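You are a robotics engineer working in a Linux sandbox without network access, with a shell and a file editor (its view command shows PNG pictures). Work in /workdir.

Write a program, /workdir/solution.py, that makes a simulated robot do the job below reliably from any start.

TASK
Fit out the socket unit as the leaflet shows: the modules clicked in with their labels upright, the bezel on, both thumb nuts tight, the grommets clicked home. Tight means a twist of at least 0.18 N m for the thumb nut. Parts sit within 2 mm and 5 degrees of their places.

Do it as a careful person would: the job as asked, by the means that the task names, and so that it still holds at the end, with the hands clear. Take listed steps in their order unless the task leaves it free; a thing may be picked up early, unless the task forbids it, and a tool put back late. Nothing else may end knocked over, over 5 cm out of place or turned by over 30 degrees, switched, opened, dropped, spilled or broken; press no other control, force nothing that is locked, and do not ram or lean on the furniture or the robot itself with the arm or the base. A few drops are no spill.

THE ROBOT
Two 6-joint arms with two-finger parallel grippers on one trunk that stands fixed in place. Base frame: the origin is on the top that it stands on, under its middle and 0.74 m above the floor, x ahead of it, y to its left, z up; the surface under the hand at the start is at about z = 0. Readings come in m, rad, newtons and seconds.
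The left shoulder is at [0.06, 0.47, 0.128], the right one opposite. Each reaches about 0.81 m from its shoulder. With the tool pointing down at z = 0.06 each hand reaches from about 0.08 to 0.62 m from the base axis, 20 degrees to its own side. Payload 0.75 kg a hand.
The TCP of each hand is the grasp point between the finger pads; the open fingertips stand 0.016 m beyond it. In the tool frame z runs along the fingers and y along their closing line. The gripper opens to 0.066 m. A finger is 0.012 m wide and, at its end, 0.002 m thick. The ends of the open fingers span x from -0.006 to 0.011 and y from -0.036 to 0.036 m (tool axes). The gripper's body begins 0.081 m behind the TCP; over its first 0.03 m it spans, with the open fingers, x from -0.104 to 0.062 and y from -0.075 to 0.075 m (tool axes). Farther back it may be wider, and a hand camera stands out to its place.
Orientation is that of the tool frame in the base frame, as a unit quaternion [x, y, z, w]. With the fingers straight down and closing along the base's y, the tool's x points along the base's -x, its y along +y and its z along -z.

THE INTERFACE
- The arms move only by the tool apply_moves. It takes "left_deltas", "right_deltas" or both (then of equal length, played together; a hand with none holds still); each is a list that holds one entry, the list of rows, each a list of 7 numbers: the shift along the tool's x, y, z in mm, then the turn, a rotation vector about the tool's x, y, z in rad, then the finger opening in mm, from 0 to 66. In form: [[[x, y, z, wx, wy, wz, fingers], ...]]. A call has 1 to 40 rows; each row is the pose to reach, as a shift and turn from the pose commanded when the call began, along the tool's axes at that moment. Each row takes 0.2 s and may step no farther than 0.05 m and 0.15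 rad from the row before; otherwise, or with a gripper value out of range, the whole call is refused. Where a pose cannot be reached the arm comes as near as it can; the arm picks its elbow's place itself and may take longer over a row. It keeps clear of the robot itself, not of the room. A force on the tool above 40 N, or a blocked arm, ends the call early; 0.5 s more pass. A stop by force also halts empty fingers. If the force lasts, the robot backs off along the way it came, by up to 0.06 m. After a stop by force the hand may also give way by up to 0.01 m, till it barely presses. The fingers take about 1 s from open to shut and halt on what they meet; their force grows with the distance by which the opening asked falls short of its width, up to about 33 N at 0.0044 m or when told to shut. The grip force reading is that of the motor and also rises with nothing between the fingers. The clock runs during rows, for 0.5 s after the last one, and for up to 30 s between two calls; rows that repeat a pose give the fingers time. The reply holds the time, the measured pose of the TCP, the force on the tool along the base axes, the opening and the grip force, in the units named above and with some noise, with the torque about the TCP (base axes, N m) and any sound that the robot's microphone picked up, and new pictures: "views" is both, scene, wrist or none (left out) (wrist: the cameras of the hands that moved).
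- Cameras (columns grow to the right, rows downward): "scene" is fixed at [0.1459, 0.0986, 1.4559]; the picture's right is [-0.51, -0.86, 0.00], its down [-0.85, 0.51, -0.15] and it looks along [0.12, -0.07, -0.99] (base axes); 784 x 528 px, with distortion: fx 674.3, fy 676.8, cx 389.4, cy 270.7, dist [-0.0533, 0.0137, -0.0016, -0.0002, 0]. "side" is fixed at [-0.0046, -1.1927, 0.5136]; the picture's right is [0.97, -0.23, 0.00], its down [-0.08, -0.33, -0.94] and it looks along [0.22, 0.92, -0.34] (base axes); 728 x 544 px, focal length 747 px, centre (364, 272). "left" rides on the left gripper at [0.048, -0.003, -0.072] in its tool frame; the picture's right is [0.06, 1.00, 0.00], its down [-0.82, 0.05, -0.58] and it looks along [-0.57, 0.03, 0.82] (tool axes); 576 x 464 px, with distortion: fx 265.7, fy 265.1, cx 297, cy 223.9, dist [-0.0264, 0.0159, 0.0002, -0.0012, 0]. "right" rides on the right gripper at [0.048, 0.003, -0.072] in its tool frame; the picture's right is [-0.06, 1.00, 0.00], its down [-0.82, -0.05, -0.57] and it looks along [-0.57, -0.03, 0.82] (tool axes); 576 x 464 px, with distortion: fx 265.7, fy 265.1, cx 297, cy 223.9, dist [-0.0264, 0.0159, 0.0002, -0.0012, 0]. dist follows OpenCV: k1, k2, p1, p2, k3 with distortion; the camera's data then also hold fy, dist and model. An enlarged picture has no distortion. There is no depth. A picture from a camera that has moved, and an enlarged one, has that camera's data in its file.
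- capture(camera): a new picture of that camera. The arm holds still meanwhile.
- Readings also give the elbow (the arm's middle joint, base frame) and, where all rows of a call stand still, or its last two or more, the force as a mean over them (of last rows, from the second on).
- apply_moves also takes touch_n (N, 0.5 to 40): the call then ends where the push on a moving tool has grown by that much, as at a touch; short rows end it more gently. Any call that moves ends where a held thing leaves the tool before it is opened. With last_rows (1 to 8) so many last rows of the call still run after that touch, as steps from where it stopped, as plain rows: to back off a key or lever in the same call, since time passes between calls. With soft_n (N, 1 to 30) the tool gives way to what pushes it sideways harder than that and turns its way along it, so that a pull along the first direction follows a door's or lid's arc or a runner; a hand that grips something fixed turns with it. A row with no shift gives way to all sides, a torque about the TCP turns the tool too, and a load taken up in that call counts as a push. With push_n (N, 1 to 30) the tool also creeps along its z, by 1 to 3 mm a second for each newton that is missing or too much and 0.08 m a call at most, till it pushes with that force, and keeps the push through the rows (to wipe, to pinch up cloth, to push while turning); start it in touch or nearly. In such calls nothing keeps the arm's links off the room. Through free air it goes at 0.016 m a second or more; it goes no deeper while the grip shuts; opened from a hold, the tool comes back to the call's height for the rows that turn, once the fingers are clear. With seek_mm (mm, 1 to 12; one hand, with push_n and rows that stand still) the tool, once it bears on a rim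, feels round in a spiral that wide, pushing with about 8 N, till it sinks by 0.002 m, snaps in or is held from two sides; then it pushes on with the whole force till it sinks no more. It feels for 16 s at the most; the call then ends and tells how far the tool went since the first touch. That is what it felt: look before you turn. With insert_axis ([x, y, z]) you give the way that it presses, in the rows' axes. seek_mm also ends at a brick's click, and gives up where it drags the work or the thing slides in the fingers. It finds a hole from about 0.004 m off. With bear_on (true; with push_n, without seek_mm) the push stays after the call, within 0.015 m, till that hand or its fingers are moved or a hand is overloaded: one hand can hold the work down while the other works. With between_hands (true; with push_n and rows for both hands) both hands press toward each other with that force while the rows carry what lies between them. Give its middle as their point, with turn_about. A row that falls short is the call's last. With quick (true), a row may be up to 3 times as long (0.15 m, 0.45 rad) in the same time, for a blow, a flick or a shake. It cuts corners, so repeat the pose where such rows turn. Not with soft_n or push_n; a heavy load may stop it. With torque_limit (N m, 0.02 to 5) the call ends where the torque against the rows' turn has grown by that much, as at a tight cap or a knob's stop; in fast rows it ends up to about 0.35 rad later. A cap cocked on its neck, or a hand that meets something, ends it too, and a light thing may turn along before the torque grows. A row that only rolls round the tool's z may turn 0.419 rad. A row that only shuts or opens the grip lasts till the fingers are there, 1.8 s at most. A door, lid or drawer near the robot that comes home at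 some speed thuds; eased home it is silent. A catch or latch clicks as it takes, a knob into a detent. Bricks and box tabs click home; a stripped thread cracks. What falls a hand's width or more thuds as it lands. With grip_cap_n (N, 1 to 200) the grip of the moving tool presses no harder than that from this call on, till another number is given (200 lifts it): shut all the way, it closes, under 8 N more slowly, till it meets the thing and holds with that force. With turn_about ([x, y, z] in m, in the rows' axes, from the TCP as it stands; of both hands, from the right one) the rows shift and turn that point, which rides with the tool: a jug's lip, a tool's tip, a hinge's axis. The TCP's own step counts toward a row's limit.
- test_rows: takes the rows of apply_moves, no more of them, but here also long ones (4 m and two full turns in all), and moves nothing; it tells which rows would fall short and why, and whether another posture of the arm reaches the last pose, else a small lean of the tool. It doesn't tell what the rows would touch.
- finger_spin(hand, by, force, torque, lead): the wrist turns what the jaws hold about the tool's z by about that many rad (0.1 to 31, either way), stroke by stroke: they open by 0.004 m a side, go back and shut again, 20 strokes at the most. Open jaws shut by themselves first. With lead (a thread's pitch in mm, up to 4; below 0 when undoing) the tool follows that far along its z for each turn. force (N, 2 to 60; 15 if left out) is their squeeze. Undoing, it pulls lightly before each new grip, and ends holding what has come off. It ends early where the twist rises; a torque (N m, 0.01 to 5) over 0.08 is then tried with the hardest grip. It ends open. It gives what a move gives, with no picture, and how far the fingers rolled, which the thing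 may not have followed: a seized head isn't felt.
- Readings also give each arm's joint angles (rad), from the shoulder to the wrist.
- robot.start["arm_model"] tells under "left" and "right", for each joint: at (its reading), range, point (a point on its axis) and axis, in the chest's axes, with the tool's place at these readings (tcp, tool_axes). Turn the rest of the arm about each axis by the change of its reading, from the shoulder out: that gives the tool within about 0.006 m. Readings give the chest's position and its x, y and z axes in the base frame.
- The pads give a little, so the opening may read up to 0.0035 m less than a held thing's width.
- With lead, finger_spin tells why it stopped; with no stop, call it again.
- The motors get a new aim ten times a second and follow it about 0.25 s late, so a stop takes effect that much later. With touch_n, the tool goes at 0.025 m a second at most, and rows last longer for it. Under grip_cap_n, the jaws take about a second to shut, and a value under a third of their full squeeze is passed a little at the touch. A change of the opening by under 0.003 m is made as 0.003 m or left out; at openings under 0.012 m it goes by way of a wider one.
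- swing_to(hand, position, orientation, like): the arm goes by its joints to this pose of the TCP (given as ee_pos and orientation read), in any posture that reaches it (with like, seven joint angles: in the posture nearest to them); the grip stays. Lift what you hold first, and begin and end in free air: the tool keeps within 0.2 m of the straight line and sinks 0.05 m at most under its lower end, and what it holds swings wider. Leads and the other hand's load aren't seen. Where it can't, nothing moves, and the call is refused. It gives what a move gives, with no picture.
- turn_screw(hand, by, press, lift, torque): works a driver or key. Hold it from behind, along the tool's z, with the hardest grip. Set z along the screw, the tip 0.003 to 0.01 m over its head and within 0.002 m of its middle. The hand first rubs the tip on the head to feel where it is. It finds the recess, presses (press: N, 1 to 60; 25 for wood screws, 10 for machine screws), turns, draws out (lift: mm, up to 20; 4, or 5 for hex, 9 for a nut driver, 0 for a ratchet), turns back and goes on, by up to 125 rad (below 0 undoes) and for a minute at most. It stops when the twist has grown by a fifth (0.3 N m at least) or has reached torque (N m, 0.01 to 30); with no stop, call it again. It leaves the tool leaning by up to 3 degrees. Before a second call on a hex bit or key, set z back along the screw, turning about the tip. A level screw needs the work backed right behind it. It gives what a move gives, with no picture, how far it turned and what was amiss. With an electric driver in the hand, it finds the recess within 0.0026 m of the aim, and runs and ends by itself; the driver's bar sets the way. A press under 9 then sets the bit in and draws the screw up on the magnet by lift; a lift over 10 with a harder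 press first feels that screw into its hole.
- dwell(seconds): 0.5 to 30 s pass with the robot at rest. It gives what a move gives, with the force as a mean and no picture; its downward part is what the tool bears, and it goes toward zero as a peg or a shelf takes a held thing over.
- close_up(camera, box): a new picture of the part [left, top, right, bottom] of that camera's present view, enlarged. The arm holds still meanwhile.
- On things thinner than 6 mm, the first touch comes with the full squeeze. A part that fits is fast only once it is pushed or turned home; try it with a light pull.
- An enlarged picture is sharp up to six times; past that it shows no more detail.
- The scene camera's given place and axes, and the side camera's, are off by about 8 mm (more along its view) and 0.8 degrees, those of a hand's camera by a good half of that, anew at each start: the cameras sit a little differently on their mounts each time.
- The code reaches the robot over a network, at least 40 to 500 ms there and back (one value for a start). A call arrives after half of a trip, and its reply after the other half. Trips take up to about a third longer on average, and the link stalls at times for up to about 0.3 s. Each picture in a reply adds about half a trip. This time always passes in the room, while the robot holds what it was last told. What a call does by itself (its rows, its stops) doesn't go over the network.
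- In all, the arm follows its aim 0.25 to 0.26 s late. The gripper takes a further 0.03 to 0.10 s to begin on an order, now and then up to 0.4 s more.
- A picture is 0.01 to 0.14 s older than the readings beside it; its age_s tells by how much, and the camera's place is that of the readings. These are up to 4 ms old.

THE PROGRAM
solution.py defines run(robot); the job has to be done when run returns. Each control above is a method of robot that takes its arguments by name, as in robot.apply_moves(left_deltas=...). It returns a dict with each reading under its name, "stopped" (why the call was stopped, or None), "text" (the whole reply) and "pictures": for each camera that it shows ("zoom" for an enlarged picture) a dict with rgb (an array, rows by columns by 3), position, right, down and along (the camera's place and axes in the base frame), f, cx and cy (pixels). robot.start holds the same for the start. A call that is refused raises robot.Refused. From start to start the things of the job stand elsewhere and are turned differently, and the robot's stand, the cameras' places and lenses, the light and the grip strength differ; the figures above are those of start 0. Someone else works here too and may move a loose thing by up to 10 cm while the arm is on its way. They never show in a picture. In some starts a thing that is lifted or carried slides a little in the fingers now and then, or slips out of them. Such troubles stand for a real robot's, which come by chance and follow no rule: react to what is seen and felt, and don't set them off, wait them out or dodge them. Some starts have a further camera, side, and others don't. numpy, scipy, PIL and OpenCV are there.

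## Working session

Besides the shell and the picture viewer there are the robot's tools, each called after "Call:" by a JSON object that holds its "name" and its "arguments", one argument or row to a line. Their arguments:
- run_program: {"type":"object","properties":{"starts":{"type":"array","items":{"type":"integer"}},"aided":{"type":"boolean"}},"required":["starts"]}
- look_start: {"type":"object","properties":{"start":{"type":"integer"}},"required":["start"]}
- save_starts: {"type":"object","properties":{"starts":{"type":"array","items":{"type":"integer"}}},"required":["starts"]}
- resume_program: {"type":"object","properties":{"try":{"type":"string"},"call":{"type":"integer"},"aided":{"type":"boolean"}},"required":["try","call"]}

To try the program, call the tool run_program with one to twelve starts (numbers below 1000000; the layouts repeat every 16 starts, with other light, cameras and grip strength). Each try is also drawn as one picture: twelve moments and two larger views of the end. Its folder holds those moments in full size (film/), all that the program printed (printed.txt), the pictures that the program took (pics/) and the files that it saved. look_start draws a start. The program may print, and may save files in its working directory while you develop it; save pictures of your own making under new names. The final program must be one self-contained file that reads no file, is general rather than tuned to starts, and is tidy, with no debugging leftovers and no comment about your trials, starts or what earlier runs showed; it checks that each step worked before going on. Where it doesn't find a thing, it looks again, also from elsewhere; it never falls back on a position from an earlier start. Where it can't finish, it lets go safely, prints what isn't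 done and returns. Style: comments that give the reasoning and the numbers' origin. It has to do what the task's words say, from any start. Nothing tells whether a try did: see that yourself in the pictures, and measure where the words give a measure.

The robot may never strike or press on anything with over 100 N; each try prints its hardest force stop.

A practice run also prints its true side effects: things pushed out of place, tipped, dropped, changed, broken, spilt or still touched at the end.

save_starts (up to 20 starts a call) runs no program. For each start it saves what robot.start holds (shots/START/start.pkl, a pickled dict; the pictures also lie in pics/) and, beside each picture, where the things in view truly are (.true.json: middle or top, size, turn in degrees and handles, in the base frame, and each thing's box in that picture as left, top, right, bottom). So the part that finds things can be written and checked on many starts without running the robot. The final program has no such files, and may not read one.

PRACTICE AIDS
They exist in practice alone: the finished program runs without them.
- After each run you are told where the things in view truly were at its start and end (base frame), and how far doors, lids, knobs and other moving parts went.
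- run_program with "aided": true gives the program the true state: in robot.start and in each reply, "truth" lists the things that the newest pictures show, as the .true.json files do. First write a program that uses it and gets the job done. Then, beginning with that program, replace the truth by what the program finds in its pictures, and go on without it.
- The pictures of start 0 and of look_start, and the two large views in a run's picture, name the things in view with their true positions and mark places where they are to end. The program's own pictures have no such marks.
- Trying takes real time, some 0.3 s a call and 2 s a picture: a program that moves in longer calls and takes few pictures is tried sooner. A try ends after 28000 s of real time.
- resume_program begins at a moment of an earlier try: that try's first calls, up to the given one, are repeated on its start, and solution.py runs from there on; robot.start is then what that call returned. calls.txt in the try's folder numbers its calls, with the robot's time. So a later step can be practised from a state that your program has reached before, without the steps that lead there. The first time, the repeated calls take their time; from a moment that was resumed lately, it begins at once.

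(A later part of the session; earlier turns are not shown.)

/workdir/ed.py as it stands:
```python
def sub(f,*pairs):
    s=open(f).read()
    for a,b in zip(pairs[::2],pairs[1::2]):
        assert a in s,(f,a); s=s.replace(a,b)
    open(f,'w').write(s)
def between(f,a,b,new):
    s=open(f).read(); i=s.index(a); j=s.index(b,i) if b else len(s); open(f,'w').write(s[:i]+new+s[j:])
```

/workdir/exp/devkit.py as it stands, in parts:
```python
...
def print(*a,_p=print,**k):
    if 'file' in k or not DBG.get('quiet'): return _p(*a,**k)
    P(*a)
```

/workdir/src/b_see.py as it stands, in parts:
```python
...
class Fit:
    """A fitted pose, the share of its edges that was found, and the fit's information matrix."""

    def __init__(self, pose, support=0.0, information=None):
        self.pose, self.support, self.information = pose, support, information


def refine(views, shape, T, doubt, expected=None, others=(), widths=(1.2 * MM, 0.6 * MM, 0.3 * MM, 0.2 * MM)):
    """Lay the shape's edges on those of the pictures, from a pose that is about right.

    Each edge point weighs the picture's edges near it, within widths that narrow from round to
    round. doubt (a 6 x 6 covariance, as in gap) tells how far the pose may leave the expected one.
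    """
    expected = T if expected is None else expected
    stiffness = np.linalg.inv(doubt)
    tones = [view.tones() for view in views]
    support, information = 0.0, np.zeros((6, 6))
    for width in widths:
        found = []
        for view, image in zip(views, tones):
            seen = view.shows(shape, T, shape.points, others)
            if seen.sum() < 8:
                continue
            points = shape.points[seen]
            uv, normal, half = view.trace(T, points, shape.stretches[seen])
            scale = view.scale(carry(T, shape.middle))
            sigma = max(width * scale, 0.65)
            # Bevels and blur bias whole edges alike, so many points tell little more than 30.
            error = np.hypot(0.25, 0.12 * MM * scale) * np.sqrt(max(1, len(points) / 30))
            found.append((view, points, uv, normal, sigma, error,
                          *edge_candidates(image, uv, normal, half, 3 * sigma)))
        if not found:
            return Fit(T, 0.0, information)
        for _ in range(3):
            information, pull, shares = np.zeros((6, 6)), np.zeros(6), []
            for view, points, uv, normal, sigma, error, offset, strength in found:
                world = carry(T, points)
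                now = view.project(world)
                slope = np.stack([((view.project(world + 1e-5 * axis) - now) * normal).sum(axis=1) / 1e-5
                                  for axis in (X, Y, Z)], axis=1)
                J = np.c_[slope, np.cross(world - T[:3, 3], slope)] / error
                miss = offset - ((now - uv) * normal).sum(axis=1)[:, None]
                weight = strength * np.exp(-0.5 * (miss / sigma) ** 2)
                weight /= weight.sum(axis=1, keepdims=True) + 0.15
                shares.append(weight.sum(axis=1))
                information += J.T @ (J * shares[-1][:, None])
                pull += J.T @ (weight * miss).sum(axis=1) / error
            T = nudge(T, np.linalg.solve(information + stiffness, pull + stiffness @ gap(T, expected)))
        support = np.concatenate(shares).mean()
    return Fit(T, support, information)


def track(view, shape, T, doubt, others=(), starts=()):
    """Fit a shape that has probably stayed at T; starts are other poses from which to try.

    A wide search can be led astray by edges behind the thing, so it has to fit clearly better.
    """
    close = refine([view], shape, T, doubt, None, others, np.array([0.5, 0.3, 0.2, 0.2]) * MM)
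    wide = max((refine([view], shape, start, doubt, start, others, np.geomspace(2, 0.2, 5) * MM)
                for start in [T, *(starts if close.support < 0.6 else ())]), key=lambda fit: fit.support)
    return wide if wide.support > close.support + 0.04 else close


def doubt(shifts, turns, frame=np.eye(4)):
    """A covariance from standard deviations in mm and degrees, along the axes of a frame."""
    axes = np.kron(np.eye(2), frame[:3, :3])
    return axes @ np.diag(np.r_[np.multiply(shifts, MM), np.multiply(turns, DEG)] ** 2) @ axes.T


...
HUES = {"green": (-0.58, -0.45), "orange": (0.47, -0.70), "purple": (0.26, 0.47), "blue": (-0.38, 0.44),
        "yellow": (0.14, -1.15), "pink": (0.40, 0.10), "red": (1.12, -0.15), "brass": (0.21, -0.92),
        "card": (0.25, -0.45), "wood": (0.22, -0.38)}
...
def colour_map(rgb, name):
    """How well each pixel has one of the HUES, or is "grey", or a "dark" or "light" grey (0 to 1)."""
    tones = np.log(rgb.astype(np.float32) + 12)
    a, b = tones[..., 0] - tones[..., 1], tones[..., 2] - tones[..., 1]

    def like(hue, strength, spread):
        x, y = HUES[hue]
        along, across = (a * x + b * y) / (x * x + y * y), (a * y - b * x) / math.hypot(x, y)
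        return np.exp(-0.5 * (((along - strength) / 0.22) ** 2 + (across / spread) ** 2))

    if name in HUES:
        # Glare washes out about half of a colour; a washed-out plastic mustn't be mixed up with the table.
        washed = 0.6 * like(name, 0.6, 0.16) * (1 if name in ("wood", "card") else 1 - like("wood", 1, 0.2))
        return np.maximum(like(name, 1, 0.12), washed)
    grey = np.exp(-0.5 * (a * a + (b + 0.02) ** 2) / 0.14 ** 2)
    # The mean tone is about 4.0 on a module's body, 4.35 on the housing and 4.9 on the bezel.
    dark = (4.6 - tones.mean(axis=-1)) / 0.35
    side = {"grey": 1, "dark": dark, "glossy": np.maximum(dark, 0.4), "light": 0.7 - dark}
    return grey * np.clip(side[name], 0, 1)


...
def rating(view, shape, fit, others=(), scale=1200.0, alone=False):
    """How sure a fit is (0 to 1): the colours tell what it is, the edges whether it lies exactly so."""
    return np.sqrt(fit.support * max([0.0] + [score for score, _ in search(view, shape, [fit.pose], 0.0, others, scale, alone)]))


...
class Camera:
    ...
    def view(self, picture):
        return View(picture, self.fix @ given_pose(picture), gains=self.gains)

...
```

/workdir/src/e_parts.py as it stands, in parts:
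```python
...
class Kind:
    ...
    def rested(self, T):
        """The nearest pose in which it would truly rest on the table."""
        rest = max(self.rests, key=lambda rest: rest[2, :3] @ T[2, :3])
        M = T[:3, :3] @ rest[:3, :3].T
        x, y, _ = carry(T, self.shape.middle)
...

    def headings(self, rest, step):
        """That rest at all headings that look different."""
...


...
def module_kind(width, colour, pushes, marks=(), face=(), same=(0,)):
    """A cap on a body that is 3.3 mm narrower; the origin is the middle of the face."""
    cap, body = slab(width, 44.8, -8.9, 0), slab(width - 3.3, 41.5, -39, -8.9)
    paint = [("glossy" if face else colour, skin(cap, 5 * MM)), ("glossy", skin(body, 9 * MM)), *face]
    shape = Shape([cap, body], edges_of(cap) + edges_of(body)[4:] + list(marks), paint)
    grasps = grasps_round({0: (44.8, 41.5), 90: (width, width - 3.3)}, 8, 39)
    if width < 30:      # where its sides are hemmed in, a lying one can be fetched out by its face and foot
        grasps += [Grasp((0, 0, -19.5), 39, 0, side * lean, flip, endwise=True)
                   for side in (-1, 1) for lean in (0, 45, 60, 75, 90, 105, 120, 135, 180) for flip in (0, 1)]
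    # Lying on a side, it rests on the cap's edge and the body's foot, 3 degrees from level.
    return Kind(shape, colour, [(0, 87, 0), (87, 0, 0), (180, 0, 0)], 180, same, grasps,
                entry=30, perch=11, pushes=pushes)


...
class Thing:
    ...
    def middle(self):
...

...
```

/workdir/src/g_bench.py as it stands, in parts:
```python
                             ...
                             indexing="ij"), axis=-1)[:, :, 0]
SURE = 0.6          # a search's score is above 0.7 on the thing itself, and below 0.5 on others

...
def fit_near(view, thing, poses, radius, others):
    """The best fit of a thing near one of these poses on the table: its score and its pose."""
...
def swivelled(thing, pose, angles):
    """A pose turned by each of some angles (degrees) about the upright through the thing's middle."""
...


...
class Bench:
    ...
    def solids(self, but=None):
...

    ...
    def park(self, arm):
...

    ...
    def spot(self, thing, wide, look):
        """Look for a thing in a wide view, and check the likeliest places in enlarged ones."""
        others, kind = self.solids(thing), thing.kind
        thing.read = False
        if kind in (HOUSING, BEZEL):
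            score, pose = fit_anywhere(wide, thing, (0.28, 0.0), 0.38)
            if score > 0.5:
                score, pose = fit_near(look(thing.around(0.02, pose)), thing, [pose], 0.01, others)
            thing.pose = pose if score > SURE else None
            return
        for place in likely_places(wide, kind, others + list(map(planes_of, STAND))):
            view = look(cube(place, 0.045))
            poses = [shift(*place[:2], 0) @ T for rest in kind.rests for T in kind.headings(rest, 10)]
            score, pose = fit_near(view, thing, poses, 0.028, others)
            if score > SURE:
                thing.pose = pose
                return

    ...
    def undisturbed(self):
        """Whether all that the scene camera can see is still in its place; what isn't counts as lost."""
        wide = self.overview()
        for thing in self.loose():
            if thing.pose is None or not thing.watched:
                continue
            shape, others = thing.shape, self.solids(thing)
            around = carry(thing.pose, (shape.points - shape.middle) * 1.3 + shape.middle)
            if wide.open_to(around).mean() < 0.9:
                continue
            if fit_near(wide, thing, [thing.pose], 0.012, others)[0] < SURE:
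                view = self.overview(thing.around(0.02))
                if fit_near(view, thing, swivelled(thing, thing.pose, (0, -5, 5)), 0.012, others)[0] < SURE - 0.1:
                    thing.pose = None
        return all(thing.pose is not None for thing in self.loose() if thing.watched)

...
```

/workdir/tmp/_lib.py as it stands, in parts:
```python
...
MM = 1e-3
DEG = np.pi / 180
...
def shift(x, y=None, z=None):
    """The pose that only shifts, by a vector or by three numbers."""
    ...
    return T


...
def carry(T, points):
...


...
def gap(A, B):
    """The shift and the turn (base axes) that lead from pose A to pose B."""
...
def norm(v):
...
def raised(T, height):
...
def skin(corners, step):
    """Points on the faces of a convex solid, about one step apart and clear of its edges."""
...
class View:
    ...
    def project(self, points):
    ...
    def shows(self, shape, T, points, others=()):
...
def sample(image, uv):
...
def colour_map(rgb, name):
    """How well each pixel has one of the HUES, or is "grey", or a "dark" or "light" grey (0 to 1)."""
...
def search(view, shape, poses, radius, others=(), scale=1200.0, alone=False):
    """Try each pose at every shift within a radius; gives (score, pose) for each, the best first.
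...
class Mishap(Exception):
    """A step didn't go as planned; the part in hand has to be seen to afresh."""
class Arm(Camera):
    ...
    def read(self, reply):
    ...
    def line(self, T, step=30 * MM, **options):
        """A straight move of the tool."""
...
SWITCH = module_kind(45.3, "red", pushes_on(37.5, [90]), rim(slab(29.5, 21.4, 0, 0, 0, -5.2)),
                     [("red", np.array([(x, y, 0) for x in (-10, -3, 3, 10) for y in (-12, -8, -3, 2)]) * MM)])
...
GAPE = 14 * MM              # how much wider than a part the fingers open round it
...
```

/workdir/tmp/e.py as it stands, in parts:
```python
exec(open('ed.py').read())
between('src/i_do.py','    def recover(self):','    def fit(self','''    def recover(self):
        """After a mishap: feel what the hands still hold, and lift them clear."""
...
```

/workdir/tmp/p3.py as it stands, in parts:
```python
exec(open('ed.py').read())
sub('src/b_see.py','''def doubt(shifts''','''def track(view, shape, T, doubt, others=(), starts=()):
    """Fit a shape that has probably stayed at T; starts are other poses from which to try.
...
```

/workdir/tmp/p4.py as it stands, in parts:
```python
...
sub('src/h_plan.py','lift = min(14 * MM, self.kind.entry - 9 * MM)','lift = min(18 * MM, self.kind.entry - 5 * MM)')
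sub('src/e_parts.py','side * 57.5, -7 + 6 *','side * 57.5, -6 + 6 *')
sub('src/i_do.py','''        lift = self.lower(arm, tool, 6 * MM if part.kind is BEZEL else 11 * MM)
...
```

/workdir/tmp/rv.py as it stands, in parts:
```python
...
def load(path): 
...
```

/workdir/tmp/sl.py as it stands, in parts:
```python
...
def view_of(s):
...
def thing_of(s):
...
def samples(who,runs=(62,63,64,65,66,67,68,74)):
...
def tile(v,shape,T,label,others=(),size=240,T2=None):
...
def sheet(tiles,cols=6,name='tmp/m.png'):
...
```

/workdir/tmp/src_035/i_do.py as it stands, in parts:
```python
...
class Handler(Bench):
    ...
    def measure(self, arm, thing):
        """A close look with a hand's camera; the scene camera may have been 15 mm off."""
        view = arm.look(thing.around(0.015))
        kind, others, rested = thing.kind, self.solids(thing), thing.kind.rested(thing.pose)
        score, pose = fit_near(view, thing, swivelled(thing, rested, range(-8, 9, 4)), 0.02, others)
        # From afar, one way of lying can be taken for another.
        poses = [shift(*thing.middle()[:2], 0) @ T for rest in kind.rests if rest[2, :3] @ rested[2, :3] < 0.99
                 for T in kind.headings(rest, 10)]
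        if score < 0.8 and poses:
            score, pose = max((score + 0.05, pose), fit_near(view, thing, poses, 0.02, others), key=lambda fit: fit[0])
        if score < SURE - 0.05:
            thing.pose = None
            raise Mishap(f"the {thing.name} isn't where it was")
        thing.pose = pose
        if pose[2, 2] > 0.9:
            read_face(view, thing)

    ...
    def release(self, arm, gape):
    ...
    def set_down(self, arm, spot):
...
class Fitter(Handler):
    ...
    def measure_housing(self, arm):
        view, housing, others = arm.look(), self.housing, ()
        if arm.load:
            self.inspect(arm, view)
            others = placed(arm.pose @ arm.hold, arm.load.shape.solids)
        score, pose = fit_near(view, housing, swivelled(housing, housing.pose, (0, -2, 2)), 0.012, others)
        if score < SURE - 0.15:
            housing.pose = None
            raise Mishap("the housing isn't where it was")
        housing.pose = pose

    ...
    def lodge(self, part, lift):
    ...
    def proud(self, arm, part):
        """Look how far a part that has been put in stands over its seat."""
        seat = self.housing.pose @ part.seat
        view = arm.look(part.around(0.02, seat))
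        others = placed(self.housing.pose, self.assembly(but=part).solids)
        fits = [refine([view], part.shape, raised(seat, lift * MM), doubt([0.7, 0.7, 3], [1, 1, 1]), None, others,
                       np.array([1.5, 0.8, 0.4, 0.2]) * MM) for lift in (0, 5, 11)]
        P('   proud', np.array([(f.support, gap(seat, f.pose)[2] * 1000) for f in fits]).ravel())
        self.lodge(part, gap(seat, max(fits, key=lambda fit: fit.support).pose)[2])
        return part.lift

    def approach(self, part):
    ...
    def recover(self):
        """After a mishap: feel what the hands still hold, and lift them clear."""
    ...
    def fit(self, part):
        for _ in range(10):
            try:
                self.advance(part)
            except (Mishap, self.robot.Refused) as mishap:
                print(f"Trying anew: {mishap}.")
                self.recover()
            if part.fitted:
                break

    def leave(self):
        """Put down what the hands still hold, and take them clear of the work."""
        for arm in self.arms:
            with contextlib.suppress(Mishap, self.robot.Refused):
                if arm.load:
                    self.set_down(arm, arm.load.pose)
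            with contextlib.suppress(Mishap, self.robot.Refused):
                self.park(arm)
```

```bash
cd /workdir; cat > tmp/c6.py <<'EOF'
exec(open('tmp/sl.py').read())
S=list(samples(['proud'])); rows=[]
for k in range(0,len(S),3):
    s=max(S[k:k+3],key=lambda s:s['score']); v,t=view_of(s),thing_of(s); T=s['pose']
    name,pts=t.shape.paint[-1 if t.kind is SWITCH else 0]
    p=pts[v.shows(t.shape,T,pts,s['others'])]
    h=colour_map(sample(v.rgb,v.project(carry(T,p))),name).mean() if len(p) else -1
    rows.append((h,s['score'],s['run'],s['call'],s['name'],len(p),gap(S[k]['T'],T)*np.r_[[1000]*3,[57.3]*3],tile(v,t.shape,T,'%d %d %.2f %.2f'%(s['run'],s['call'],h,s['score']),s['others'],200)))
rows.sort(key=lambda r:r[0]*r[1]); print(len(rows))
for r in rows[:24]: print('%.2f %.2f'%r[:2],*r[2:-1])
print(np.percentile([r[1] for r in rows if r[2]!=62],(0,2,10,50)))
sheet([r[-1] for r in rows[:24]])
EOF
timeout 500 python tmp/c6.py
```

```text
121
0.01 0.38 62 619 video module 36 [ 1.11  0.32 -2.79 -0.54 -0.12 -2.11]
0.01 0.53 62 638 video module 58 [ 1.43 -3.74 -2.91  0.09  0.12 -2.05]
0.01 0.57 62 647 video module 54 [ 0.98 -4.01 -1.6   1.23 -0.33 -1.52]
0.01 0.47 62 632 video module 54 [ 0.92 -2.32 -1.94  0.35 -0.18 -0.09]
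0.01 0.76 62 660 video module 36 [ 0.78 -0.41 -2.77 -0.09 -0.95 -0.59]
0.01 0.73 62 666 video module 27 [ 1.19  3.   -3.87  0.07 -0.58 -0.77]
0.01 0.74 62 679 video module 36 [ 1.63  0.76 -3.04 -0.1   0.3  -0.16]
0.02 0.75 62 697 video module 36 [ 0.96  0.61 -2.63  0.01  0.32 -0.18]
0.02 0.75 62 684 video module 36 [ 1.12  1.   -3.08  0.11  0.03 -0.08]
0.62 0.58 64 467 video module 54 [-0.17  0.32 14.15 -0.04  0.47  0.51]
0.49 0.75 66 1018 first thumb nut 55 [-0.24  0.29  2.04  0.74  0.12  0.  ]
0.51 0.72 65 1002 first thumb nut 54 [ 0.67  0.12  0.92 -0.39 -0.02  0.  ]
0.50 0.75 65 944 first thumb nut 55 [ 0.82  0.36  6.79 -0.36 -0.13  0.01]
0.53 0.71 64 781 first thumb nut 54 [ 0.08 -0.13  5.19 -0.32  0.02  0.02]
0.50 0.75 66 956 first thumb nut 54 [-0.66  0.43  7.67  0.55  0.26  0.01]
0.52 0.73 68 989 first thumb nut 55 [ 0.95  0.08  0.52  0.39 -0.14  0.  ]
0.51 0.74 68 867 first thumb nut 55 [ 0.62  0.1   6.53  0.31 -0.06  0.01]
0.50 0.76 65 908 first thumb nut 55 [ 0.96  0.2   1.03  0.41 -0.57  0.  ]
0.54 0.72 64 889 first thumb nut 55 [ 0.12 -1.16  5.12 -0.28  0.1  -0.  ]
0.55 0.70 64 953 first thumb nut 55 [ 0.01 -0.65 -0.1  -0.19  0.51  0.  ]
0.51 0.76 63 1026 first thumb nut 56 [ 1.26  0.3   5.41  0.05 -0.59  0.  ]
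0.51 0.76 67 1027 first thumb nut 54 [ 0.53  0.07  0.67 -0.23 -0.36  0.  ]
0.51 0.76 63 1086 first thumb nut 56 [ 0.84  0.3  -0.02  0.08 -0.32  0.  ]
0.50 0.78 68 1116 first thumb nut 54 [ 1.07  0.95  0.14 -0.03 -0.53  0.  ]
[0.54 0.66 0.71 0.78]
```

View /workdir/tmp/m.png

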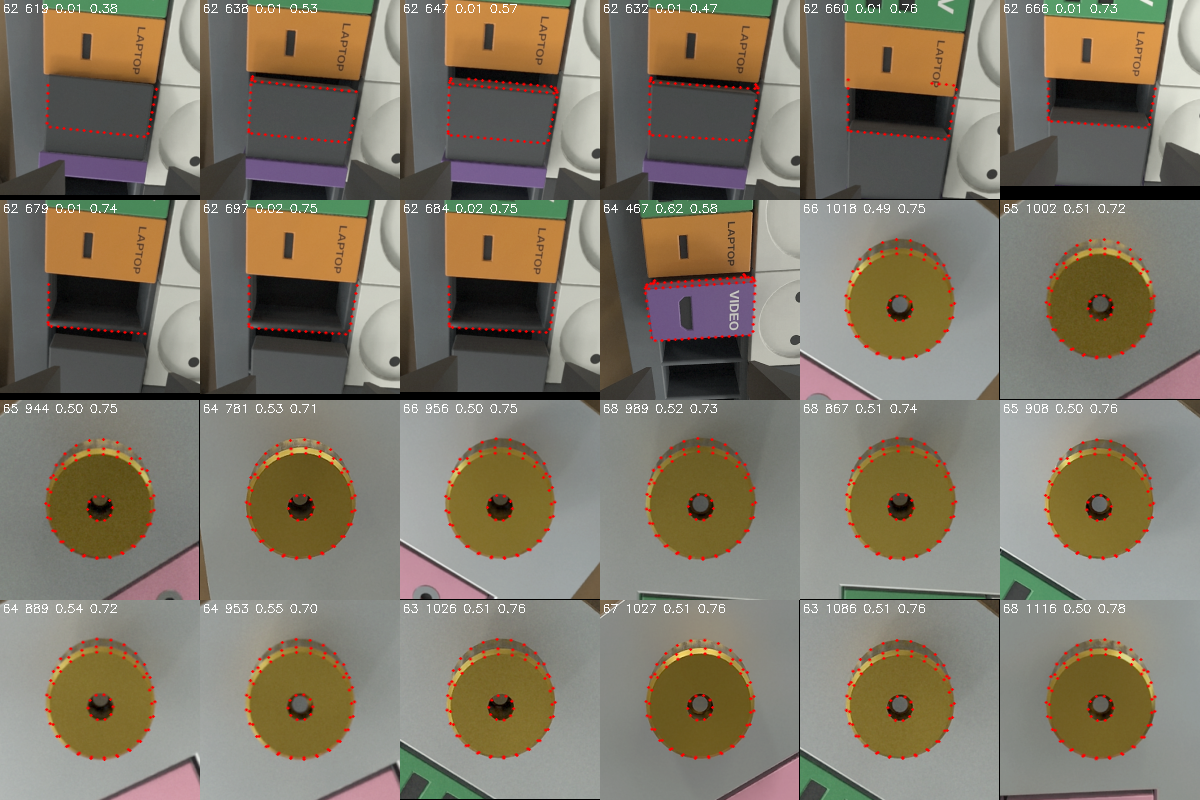

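```bash
cd /workdir; cat tmp/t1.py; python tmp/t1.py runs/035_start62 376 402 | cut -c1-330
```

```text
import pickle,numpy as np,sys,re
np.set_printoptions(precision=3,suppress=True,linewidth=220)
L=pickle.load(open(sys.argv[1]+'/log.pkl','rb')); a,b=int(sys.argv[2]),int(sys.argv[3])
for j,(n,k,r,dt) in list(enumerate(L,1))[a-1:b]:
    h=k.get('hand') or k.get('camera') or ('left' if 'left_deltas' in k else 'right')
    if n in('capture','close_up'): print(j,n,h); continue
    rows=k.get(h+'_deltas'); ex=' '.join(l for l in r['text'].split('\n') if not re.match(r'(left|right)[_ ]|chest|t:|truth|picture|stops so',l))[:330]
    print(j,r['t'],n[:5],h,(len(rows[0]),np.array(rows[0])[-1]) if rows else '',np.array(r[h+'_ee_pos']),np.delete(r[h+'_joint angles'],2),r[h+'_contact_force'],r[h+'_gripper_width'],ex)
376 725.6 apply left (18, array([ 149.561,  152.704, -120.523,   -0.051,   -0.007,   -0.783,   28.   ])) [0.252 0.275 0.252] [ 0.78  -0.304  1.81   0.017  1.597  0.01 ] [0.7, -1.1, -4.7] 0.0279 
377 729.6 apply left (17, array([142.507,  98.118, -86.817,  -0.047,  -0.004,  -0.782,  28.   ])) [0.216 0.45  0.331] [ 0.113 -0.613  1.761  0.014  1.958  0.127] [1.0, -0.2, -4.3] 0.0279 
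378 733.8 apply right (18, array([-165.004,  105.329,   78.828,   -0.016,   -0.024,   -0.066,   58.8  ])) [ 0.377 -0.344  0.26 ] [ 0.344 -0.099  1.583  0.061  1.595  0.337] [-7.5, -2.9, -4.3] 0.0588 
379 737.8 apply right (17, array([-77.093, 148.507, 187.604,  -0.016,  -0.008,  -0.072,  58.8  ])) [ 0.464 -0.182  0.089] [0.6   0.473 1.368 0.054 1.213 0.504] [-9.1, -6.5, -0.8] 0.0588 
380 capture scene
381 739.5 dwell right  [ 0.464 -0.181  0.089] [0.6   0.475 1.368 0.054 1.213 0.504] [-8.0, -6.2, 0.4] 0.0588 
382 close_up right
383 741.6 apply right (2, array([ 4.317, -8.301, 30.278,  0.004,  0.025,  0.021, 58.8  ])) [ 0.466 -0.182  0.062] [0.597 0.511 1.395 0.056 1.159 0.51 ] [1.7, 1.3, 4.3] 0.0588 
384 742.5 apply right (2, array([ 1.941, -2.82 , 32.818,  0.005, -0.004, -0.005, 58.8  ])) [ 0.465 -0.183  0.029] [0.597 0.55  1.449 0.056 1.066 0.508] [1.8, 1.6, 4.0] 0.0588 
385 744.1 apply right (1, array([0., 0., 0., 0., 0., 0., 0.])) [ 0.465 -0.184  0.028] [0.595 0.552 1.45  0.052 1.065 0.504] [-0.2, -0.6, 3.2] 0.0 
386 744.9 apply right (1, array([0., 0., 0., 0., 0., 0., 0.])) [ 0.465 -0.185  0.028] [0.595 0.552 1.45  0.052 1.065 0.504] [-0.4, -0.9, 2.4] 0.0 
387 745.9 apply right (1, array([ 0.,  0.,  0.,  0.,  0.,  0., 14.])) [ 0.465 -0.184  0.027] [0.595 0.552 1.454 0.058 1.059 0.499] [2.6, 1.9, 2.2] 0.0139 
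388 747.3 apply right (4, array([ -6.188,   8.73 , -62.061,  -0.029,  -0.029,  -0.015,  14.   ])) [ 0.464 -0.184  0.072] [0.595 0.492 1.395 0.058 1.176 0.497] [0.6, -0.1, -6.5] 0.0139 
389 751.4 apply right (17, array([  81.084, -129.879, -180.045,    0.025,    0.03 ,    0.068,   14.   ])) [ 0.389 -0.333  0.243] [ 0.354 -0.047  1.58   0.072  1.557  0.34 ] [9.1, 2.9, 3.6] 0.0139 
390 755.3 apply right (17, array([174.112, -94.473, -96.568,   0.014,   0.017,   0.059,  14.   ])) [ 0.211 -0.44   0.33 ] [ 0.096 -0.623  1.775  0.084  1.958  0.169] [4.8, 2.1, 6.1] 0.0139 
391 capture scene
392 close_up scene
393 763.6 apply right (24, array([-143.331,   83.126,   94.044,    0.018,   -0.033,   -1.588,   58.8  ])) [ 0.356 -0.359  0.241] [ 0.321 -0.185  1.735  0.063  1.531 -1.215] [-6.6, -2.4, -4.4] 0.0592 
394 768.8 apply right (23, array([-112.565,  -55.251,  167.62 ,    0.018,    0.004,   -1.664,   58.8  ])) [ 0.423 -0.236  0.087] [ 0.552  0.267  1.698  0.051  1.086 -2.672] [-7.7, -4.9, -0.1] 0.0592 
395 capture scene
396 771.1 dwell right  [ 0.423 -0.235  0.088] [ 0.553  0.269  1.696  0.051  1.086 -2.672] [-6.7, -4.2, -0.5] 0.0592 
397 close_up right
398 773.0 apply right (2, array([-8.635,  5.207, 29.759, -0.01 , -0.021,  0.006, 58.8  ])) [ 0.421 -0.236  0.062] [ 0.555  0.302  1.74   0.051  1.016 -2.669] [1.1, 0.9, 3.4] 0.0592 
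399 774.0 apply right (2, array([-0.828,  5.165, 32.824, -0.003,  0.   ,  0.012, 58.8  ])) [ 0.42  -0.236  0.029] [ 0.557  0.356  1.78   0.051  0.929 -2.669] [1.9, 1.5, 3.5] 0.0592 
400 774.7 apply right (1, array([ 4.801, -2.783, -7.65 ,  0.002,  0.024, -0.005, 58.8  ])) [ 0.421 -0.237  0.027] [ 0.555  0.358  1.782  0.045  0.92  -2.656] [1.1, 0.2, -1.6] 0.0592 
401 776.4 apply right (1, array([0., 0., 0., 0., 0., 0., 0.])) [ 0.422 -0.238  0.028] [ 0.557  0.358  1.782  0.04   0.92  -2.655] [-2.7, -1.5, -0.2] 0.0439 
402 777.8 apply right (4, array([  4.325,  -5.725, -62.113,   0.021,   0.002,  -0.007,   0.   ])) [ 0.42  -0.238  0.081] [ 0.552  0.274  1.709  0.049  1.084 -2.669] [0.0, 0.7, -6.0] 0.0439 
```

```bash
cd /workdir; cat > tmp/sl1.py <<'EOF'
import pickle,glob,re,numpy as np,collections
C=collections.Counter()
for f in sorted(glob.glob('runs/*/log.pkl')):
    try: L=pickle.load(open(f,'rb'))
    except Exception: continue
    for j,(n,k,r,*dt) in enumerate(L):
        if not isinstance(r,dict): continue
        t=r.get('text','')
        if r.get('stopped'): C[re.sub(r'\d+','N',r['stopped'])[:110]]+=1
        if re.search('thud|left the|leaves|slid|slip|crack',t):
            h='left' if 'left_deltas' in k else 'right'
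            ex=' '.join(l for l in t.split('\n') if not re.match(r'(left|right)[_ ]|chest|t:|truth|picture|stops so',l))[:200]
            g=next((i for i in range(j,0,-1) if L[i][0]=='apply_moves' and h+'_deltas' in L[i][1] and L[i][1][h+'_deltas'][0][-1][6]>0),0)
            print(f.split('/')[1],j+1,r.get('t'),'gripped at',L[g+1][2].get('t'),r.get(h+'_ee_pos'),r.get(h+'_gripper_width'),ex)
for k,v in C.most_common(): print(v,k)
EOF
python tmp/sl1.py | cut -c1-330 | tail -40
```

```text
026_start16 32 1534.0 gripped at 1531.5 [0.3028, -0.0764, 0.0844] 0.0 stopped in row 6 (right hand): the held thing left the tool; the commanded pose is now the measured one
029_start50 94 269.7 gripped at 267.3 [0.1134, 0.2653, 0.0951] 0.0 stopped in row 6 (left hand): the held thing left the tool; the commanded pose is now the measured one
029_start51 135 330.5 gripped at 324.6 [0.3637, 0.1199, 0.1164] 0.0 stopped in row 15 (left hand): the held thing left the tool; the commanded pose is now the measured one
033_start61 399 757.0 gripped at 758.6 [0.1778, -0.0009, 0.101] 0.0273 stopped in row 3 (right hand): the held thing left the tool; the commanded pose is now the measured one
033_start61 413 772.9 gripped at 774.5 [0.1775, 0.0001, 0.1024] 0.0273 stopped in row 3 (right hand): the held thing left the tool; the commanded pose is now the measured one
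033_start61 431 796.5 gripped at 798.1 [0.179, -0.0015, 0.1089] 0.0273 stopped in row 4 (right hand): the held thing left the tool; the commanded pose is now the measured one
033_start61 444 814.7 gripped at 816.3 [0.1788, -0.0024, 0.1009] 0.0273 stopped in row 4 (right hand): the held thing left the tool; the commanded pose is now the measured one
033_start61 459 835.7 gripped at 837.2 [0.1784, -0.0017, 0.1076] 0.0273 stopped in row 4 (right hand): the held thing left the tool; the commanded pose is now the measured one
033_start61 473 855.9 gripped at 857.4 [0.1792, -0.0021, 0.1038] 0.0273 stopped in row 4 (right hand): the held thing left the tool; the commanded pose is now the measured one
033_start61 488 877.3 gripped at 878.8 [0.1787, -0.0023, 0.1035] 0.0273 stopped in row 4 (right hand): the held thing left the tool; the commanded pose is now the measured one
31 stopped in row N (right hand): it sank and bears again, or is held from two sides; the commanded pose is now t
24 stopped in row N (left hand): it sank and bears again, or is held from two sides; the commanded pose is now th
15 stopped in row N (right hand): the torque grew by the amount asked; the commanded pose is now the measured one
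15 stopped in row N (left hand): the torque grew by the amount asked; the commanded pose is now the measured one
14 stopped in row N (left hand): the force on the tool passed its limit at N N (the readings are from after the s
8 stopped in row N (right hand): the held thing left the tool; the commanded pose is now the measured one
8 stopped in row N (right hand): the force on the tool passed its limit at N N (the readings are from after the 
4 the jaws are shut, and hold nothing
2 the grip shut on nothing
2 stopped in row N (left hand): the held thing left the tool; the commanded pose is now the measured one
```

```bash
cd /workdir; grep -v "^   \(lined\|press\|proud\)" runs/035_start62/out.txt | cut -c1-200 | sed -n '/== video/,$p' | grep -v "inspect\|sight\|measure" | head -60; for s in 63 65 66 67; do echo "--- $s"; grep -B4 -A2 "Trying anew: the \(left\|right\|first\|housing\)" runs/035_start$s/out.txt | cut -c1-220; done
```

```text
== video module True call 697 t=1187 wall=714 cpu=117
   grip 0.0439 0.0448
blue network module right 0 -48 1 [ 0.1  -0.2   0.04]
   set down [-0.03  0.76 -2.27  3.89 -0.97  2.5 ] [-1.9  1.1 10.1]
   face blue network module 5.1135 4.0259
   face blue network module 4.0175 5.1705
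   grip 0.0439 0.0448
blue network module right 0 0 1 None
   MISS [ 0.   -0.02 -0.    0.   -0.01 -0.  ]
   MISS [ 0.   -0.03 -0.    0.   -0.01 -0.  ]
   MISS [ 0.   -0.02 -0.01  0.   -0.   -0.  ]
   MISS [ 0.   -0.02 -0.    0.   -0.01 -0.  ]
   MISS [ 0.   -0.03  0.   -0.    0.    0.01]
Trying anew: the right arm fell short of its goal.
blue network module right 0 0 1 None
   MISS [ 0.   -0.03  0.   -0.   -0.   -0.  ]
   MISS [ 0.   -0.03 -0.   -0.   -0.01 -0.  ]
   MISS [ 0.   -0.02 -0.    0.   -0.   -0.  ]
   MISS [ 0.   -0.02 -0.    0.   -0.    0.  ]
   MISS [ 0.   -0.03 -0.    0.   -0.   -0.01]
   MISS [ 0.   -0.03 -0.   -0.   -0.   -0.  ]
   MISS [ 0.   -0.02 -0.01  0.    0.   -0.  ]
   MISS [ 0.   -0.02 -0.   -0.   -0.01  0.  ]
   lower 0.022 [ 0.31  8.53 42.5  57.97 -5.59  2.68] [-0.3  4.9 24.2]
   seek [-0.18 -0.37 31.06] [-1.4 -4.3 -1.6] the right tool went since the first touch: [-0.0005, -0.0085, -0.0119] stops so far: 4, the hardest at 52 N stopped in row 2 (right hand): it sank and bear
Trying anew: the blue network module met the rim of its place.
blue network module right 0 0 1 None
   MISS [-0.    0.02  0.   -0.01  0.02  0.01]
Trying anew: the right arm's joints don't allow that move.
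blue network module right 0 0 1 [ 0.2  -0.1   0.04]
   set down [-0.97 -1.23 -1.46 -1.86 -1.14 -4.93] [ 0.2  2.4 10.4]
   face blue network module 4.1538 5.3098
   grip 0.0214 0.0223
blue network module right 90 0 0 None
   MISS [ 0.   -0.02 -0.01  0.   -0.02  0.  ]
   MISS [ 0.   -0.01 -0.02 -0.    0.    0.  ]
   MISS [ 0.   -0.01 -0.02 -0.   -0.    0.  ]
   MISS [ 0.   -0.02 -0.01 -0.   -0.01  0.  ]
   MISS [ 0.   -0.02 -0.01 -0.    0.01  0.  ]
   MISS [ 0.   -0.02 -0.01  0.   -0.01  0.  ]
   MISS [ 0.   -0.02 -0.01  0.   -0.01  0.  ]
   MISS [ 0.   -0.02 -0.01  0.   -0.01  0.  ]
   lower 0.022 [ 0.6   8.27 44.68 62.44 -2.77  2.41] [ 0.9 13.7 28.4]
   seek [ 0.79 -1.04 49.46] [ -2.4 -11.9   7.7] the right tool went since the first touch: [0.0002, -0.0091, 0.0047] stops so far: 4, the hardest at 52 N
Trying anew: the blue network module met the rim of its place.
blue network module right 90 0 0 None
   MISS [ 0.   -0.02 -0.01 -0.   -0.    0.  ]
   MISS [ 0.   -0.02 -0.01 -0.   -0.02  0.01]
   MISS [ 0.   -0.02 -0.01 -0.   -0.02  0.01]
   MISS [ 0.   -0.02 -0.01 -0.   -0.02  0.  ]
   MISS [ 0.   -0.02 -0.   -0.   -0.02  0.  ]
   MISS [ 0.   -0.02 -0.   -0.   -0.02  0.  ]
   MISS [ 0.   -0.02 -0.   -0.   -0.02  0.  ]
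   MISS [ 0.   -0.01 -0.02 -0.    0.    0.  ]
   MISS [ 0.   -0.03 -0.    0.   -0.01  0.  ]
   MISS [ 0.   -0.03 -0.01 -0.   -0.   -0.  ]
   MISS [ 0.   -0.03 -0.01 -0.    0.    0.  ]
   MISS [-0.   -0.03 -0.    0.    0.   -0.01]
   MISS [-0.   -0.02 -0.01  0.   -0.01 -0.01]
   MISS [ 0.   -0.02 -0.01 -0.   -0.01  0.01]
--- 63
   MISS [-0.01  0.01 -0.02  0.    0.01 -0.01]
    177 inspect 0.80 [ 0.05 -0.01  0.05  0.19  0.07  0.09]
   set down [  2.08  -1.55   1.05 -10.77  -4.79   5.96] [ 0.9 -2.5  2.7]
   MISS [ 0.    0.01 -0.03  0.01  0.01 -0.01]
Trying anew: the left arm fell short of its goal.
    178 undisturbed blue network module 0.54 [ 0.26  0.01  0.07 -0.22  0.14 -0.46]
    179 undisturbed audio module 0.58 [ 0.16  0.39  0.03 -0.22  0.03 -0.1 ]
--- 65
    160 measure yellow network module 0.82 [ 1.48 -1.7  -2.93 -0.05  0.15  0.14]
   grip 0.0437 0.0448
    161 inspect 0.78 [-0.06 -0.16  0.08  0.31  0.03 -0.42]
yellow network module right 0 -90 0 [ 0.1  -0.13  0.01]
Trying anew: the right arm has no clear way.
yellow network module right 0 -90 0 [ 0.1  -0.13  0.01]
    162 inspect 0.77 [ 0.05  0.1  -0.3  -0.13  0.17  0.16]
--- 66
    221 sight 0.66 [ 0.06  0.15  0.03 -0.04 -0.08  0.06]
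   lined 0.014 0.0006
   lower 0.012 [ 1.21 -0.21 12.86  4.58  1.38 -2.13] [-2.8 -7.3 -2. ]
   seek [-7.2  6.8 12. ] [ -3.  -11.5  10.3] the right tool went since the first touch: [-0.0082, 0.0059, 0.0]
Trying anew: the first thumb nut met the rim of its place.
first thumb nut right 0 0 1 None
    222 inspect 0.75 [ 0.08  0.12 -0.07 -0.08  0.14  0.  ]
--- 67
    261 inspect 0.75 [-0.26  0.42  1.09 -0.05  0.29 -0.  ]
second grommet left 0 32 1 None
    262 inspect 0.70 [ 0.08 -0.43 -0.34 -0.25 -0.1   0.01]
    263 measure_housing housing 0.43 [ 1.75 -0.47 -1.11 -0.31 -0.13 -0.07]
Trying anew: the housing isn't where it was.
second grommet left 0 32 1 None
    264 inspect 0.72 [ 0.01  0.08  0.06  0.01  0.05 -0.  ]
```

```bash
cd /workdir; cat > tmp/ed1.py <<'EOF'
exec(open('ed.py').read())
sub('src/b_see.py','''    """A fitted pose, the share of its edges that was found, and the fit's information matrix."""

    def __init__(self, pose, support=0.0, information=None):
        self.pose, self.support, self.information = pose, support, information
''','''    """A fitted pose, how many edge points it shows, the share of them that was found, and what they tell."""

    def __init__(self, pose, count=0, support=0.0, information=None):
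        self.pose, self.count, self.support, self.information = pose, count, support, information
''','''    support, information = 0.0, np.zeros((6, 6))
    for width in widths:''','''    for width in widths:''','''            return Fit(T, 0.0, information)
''','''            return Fit(T)
''','''        support = np.concatenate(shares).mean()
    return Fit(T, support, information)
''','''    shares = np.concatenate(shares)
    return Fit(T, len(shares), shares.mean(), information)
''')
between('src/b_see.py','def track(','def doubt(','''def track(view, shape, T, doubt, others=(), starts=()):
    """Fit a shape that has probably stayed at T; starts are other poses from which to try.

    A wide search can be led astray by edges behind the thing, or to a tilt at which the thing
    hides its own faint edges. So it has to explain clearly more, and more yet for each degree.
    """
    def merit(fit):
        return (fit.support - 0.15) * fit.count * (1 - 0.012 * norm(gap(T, fit.pose)[3:]) / DEG)

    close = refine([view], shape, T, doubt, None, others, np.array([0.5, 0.3, 0.2, 0.2]) * MM)
    wide = max((refine([view], shape, start, doubt, start, others, np.geomspace(2, 0.2, 5) * MM)
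                for start in [T, *(starts if close.support < 0.6 else ())]), key=merit)
    return wide if merit(wide) > 1.07 * merit(close) else close


''')
sub('src/b_see.py','''    return np.sqrt(fit.support * max([0.0] + [score for score, _ in search(view, shape, [fit.pose], 0.0, others, scale, alone)]))
''','''    found = search(view, shape, [fit.pose], 0.0, others, scale, alone)
    return np.sqrt(fit.support * found[0][0]) if found else 0.0


def hue_share(view, shape, T, others):
    """The share of a shape's first coloured faces that is seen to have that colour."""
    name, points = shape.paint[0]
    points = carry(T, points[view.shows(shape, T, points, others)])
    return colour_map(sample(view.rgb, view.project(points)), name).mean() if len(points) else 0.0
''','''    """How well each pixel has one of the HUES, or is "grey", or a "dark" or "light" grey (0 to 1)."""''',
'''    """How well each pixel has one of the HUES, or is any "grey", "dark", "light" or "glossy" dark (0 to 1)."""''')
sub('src/e_parts.py','''paint = [("glossy" if face else colour, skin(cap, 5 * MM)), ("glossy", skin(body, 9 * MM)), *face]''','''paint = [*face, ("glossy" if face else colour, skin(cap, 5 * MM)), ("glossy", skin(body, 9 * MM))]''')
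sub('src/g_bench.py','''SURE = 0.6          # a search's score is above 0.7 on the thing itself, and below 0.5 on others''','''SURE = 0.53         # a fit's rating is above 0.6 on the thing itself, and below 0.4 on others''',
'''            if score > 0.5:
''','''            if score > SURE - 0.05:
''','''[0] < SURE - 0.1:''','''[0] < SURE - 0.05:''')
between('src/i_do.py','''        kind, others, rested = thing.kind''','''        thing.pose = pose
        if pose[2, 2] > 0.9''','''        kind, others, rested = thing.kind, self.solids(thing), thing.kind.rested(thing.pose)
        score, pose = fit_near(view, thing, swivelled(thing, rested, range(-8, 9, 4)), 0.02, others)
        # From afar, one way of lying can be taken for another.
        for rest in kind.rests if score < 0.75 else ():
            poses = [shift(*thing.middle()[:2], 0) @ T for T in kind.headings(rest, 10)]
            other = fit_near(view, thing, poses, 0.02, others)
            score, pose = other if other[0] > score + 0.02 else (score, pose)
        if score < SURE:
            thing.pose = None
            raise Mishap(f"the {thing.name} isn't where it was")
''')
sub('src/i_do.py','''        if score < SURE - 0.15:
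''','''        if score < SURE - 0.05:
''','''        self.lodge(part, gap(seat, max(fits, key=lambda fit: fit.support).pose)[2])
        return part.lift
''','''        fit = max(fits, key=lambda fit: fit.support)
        # An empty bay has much the same outline as a cap, so the colour has to be there too.
        if fit.support < 0.4 or hue_share(view, part.shape, fit.pose, others) < 0.15:
            part.pose, part.clicked = None, False
            self.lodge(part, None)
            raise Mishap(f"the {part.name} isn't in its place")
        self.lodge(part, gap(seat, fit.pose)[2])
        return part.lift
''','''        for _ in range(10):
            try:
                self.advance''','''        for _ in range(18):
            try:
                self.advance''')
between('src/i_do.py','    def leave(self):',None,'''    def leave(self):
        """Put down what the hands still hold, and take them clear of the work."""
        for arm in self.arms:
            with contextlib.suppress(Mishap, self.robot.Refused):
                if arm.load:
                    self.set_down(arm, arm.load.pose)
            if arm.load:        # then it is lowered where it is, till it touches
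                with contextlib.suppress(Mishap, self.robot.Refused):
                    arm.line(raised(arm.pose, -arm.pose[2, 3]), step=8 * MM, free=False, touch_n=10)
                with contextlib.suppress(Mishap, self.robot.Refused):
                    self.release(arm, GAPE)
            self.recover()
            with contextlib.suppress(Mishap, self.robot.Refused):
                self.park(arm)
''')
EOF
python tmp/ed1.py; grep -n "Fit(" src/*.py; python build.py exp/devkit.py exp/full.py
```

```text
src/b_see.py:157:            return Fit(T)
src/b_see.py:174:    return Fit(T, len(shares), shares.mean(), information)
src/f_cal.py:107:    return max(fits, key=lambda fit: fit.support, default=Fit(housing))
2104 lines
```

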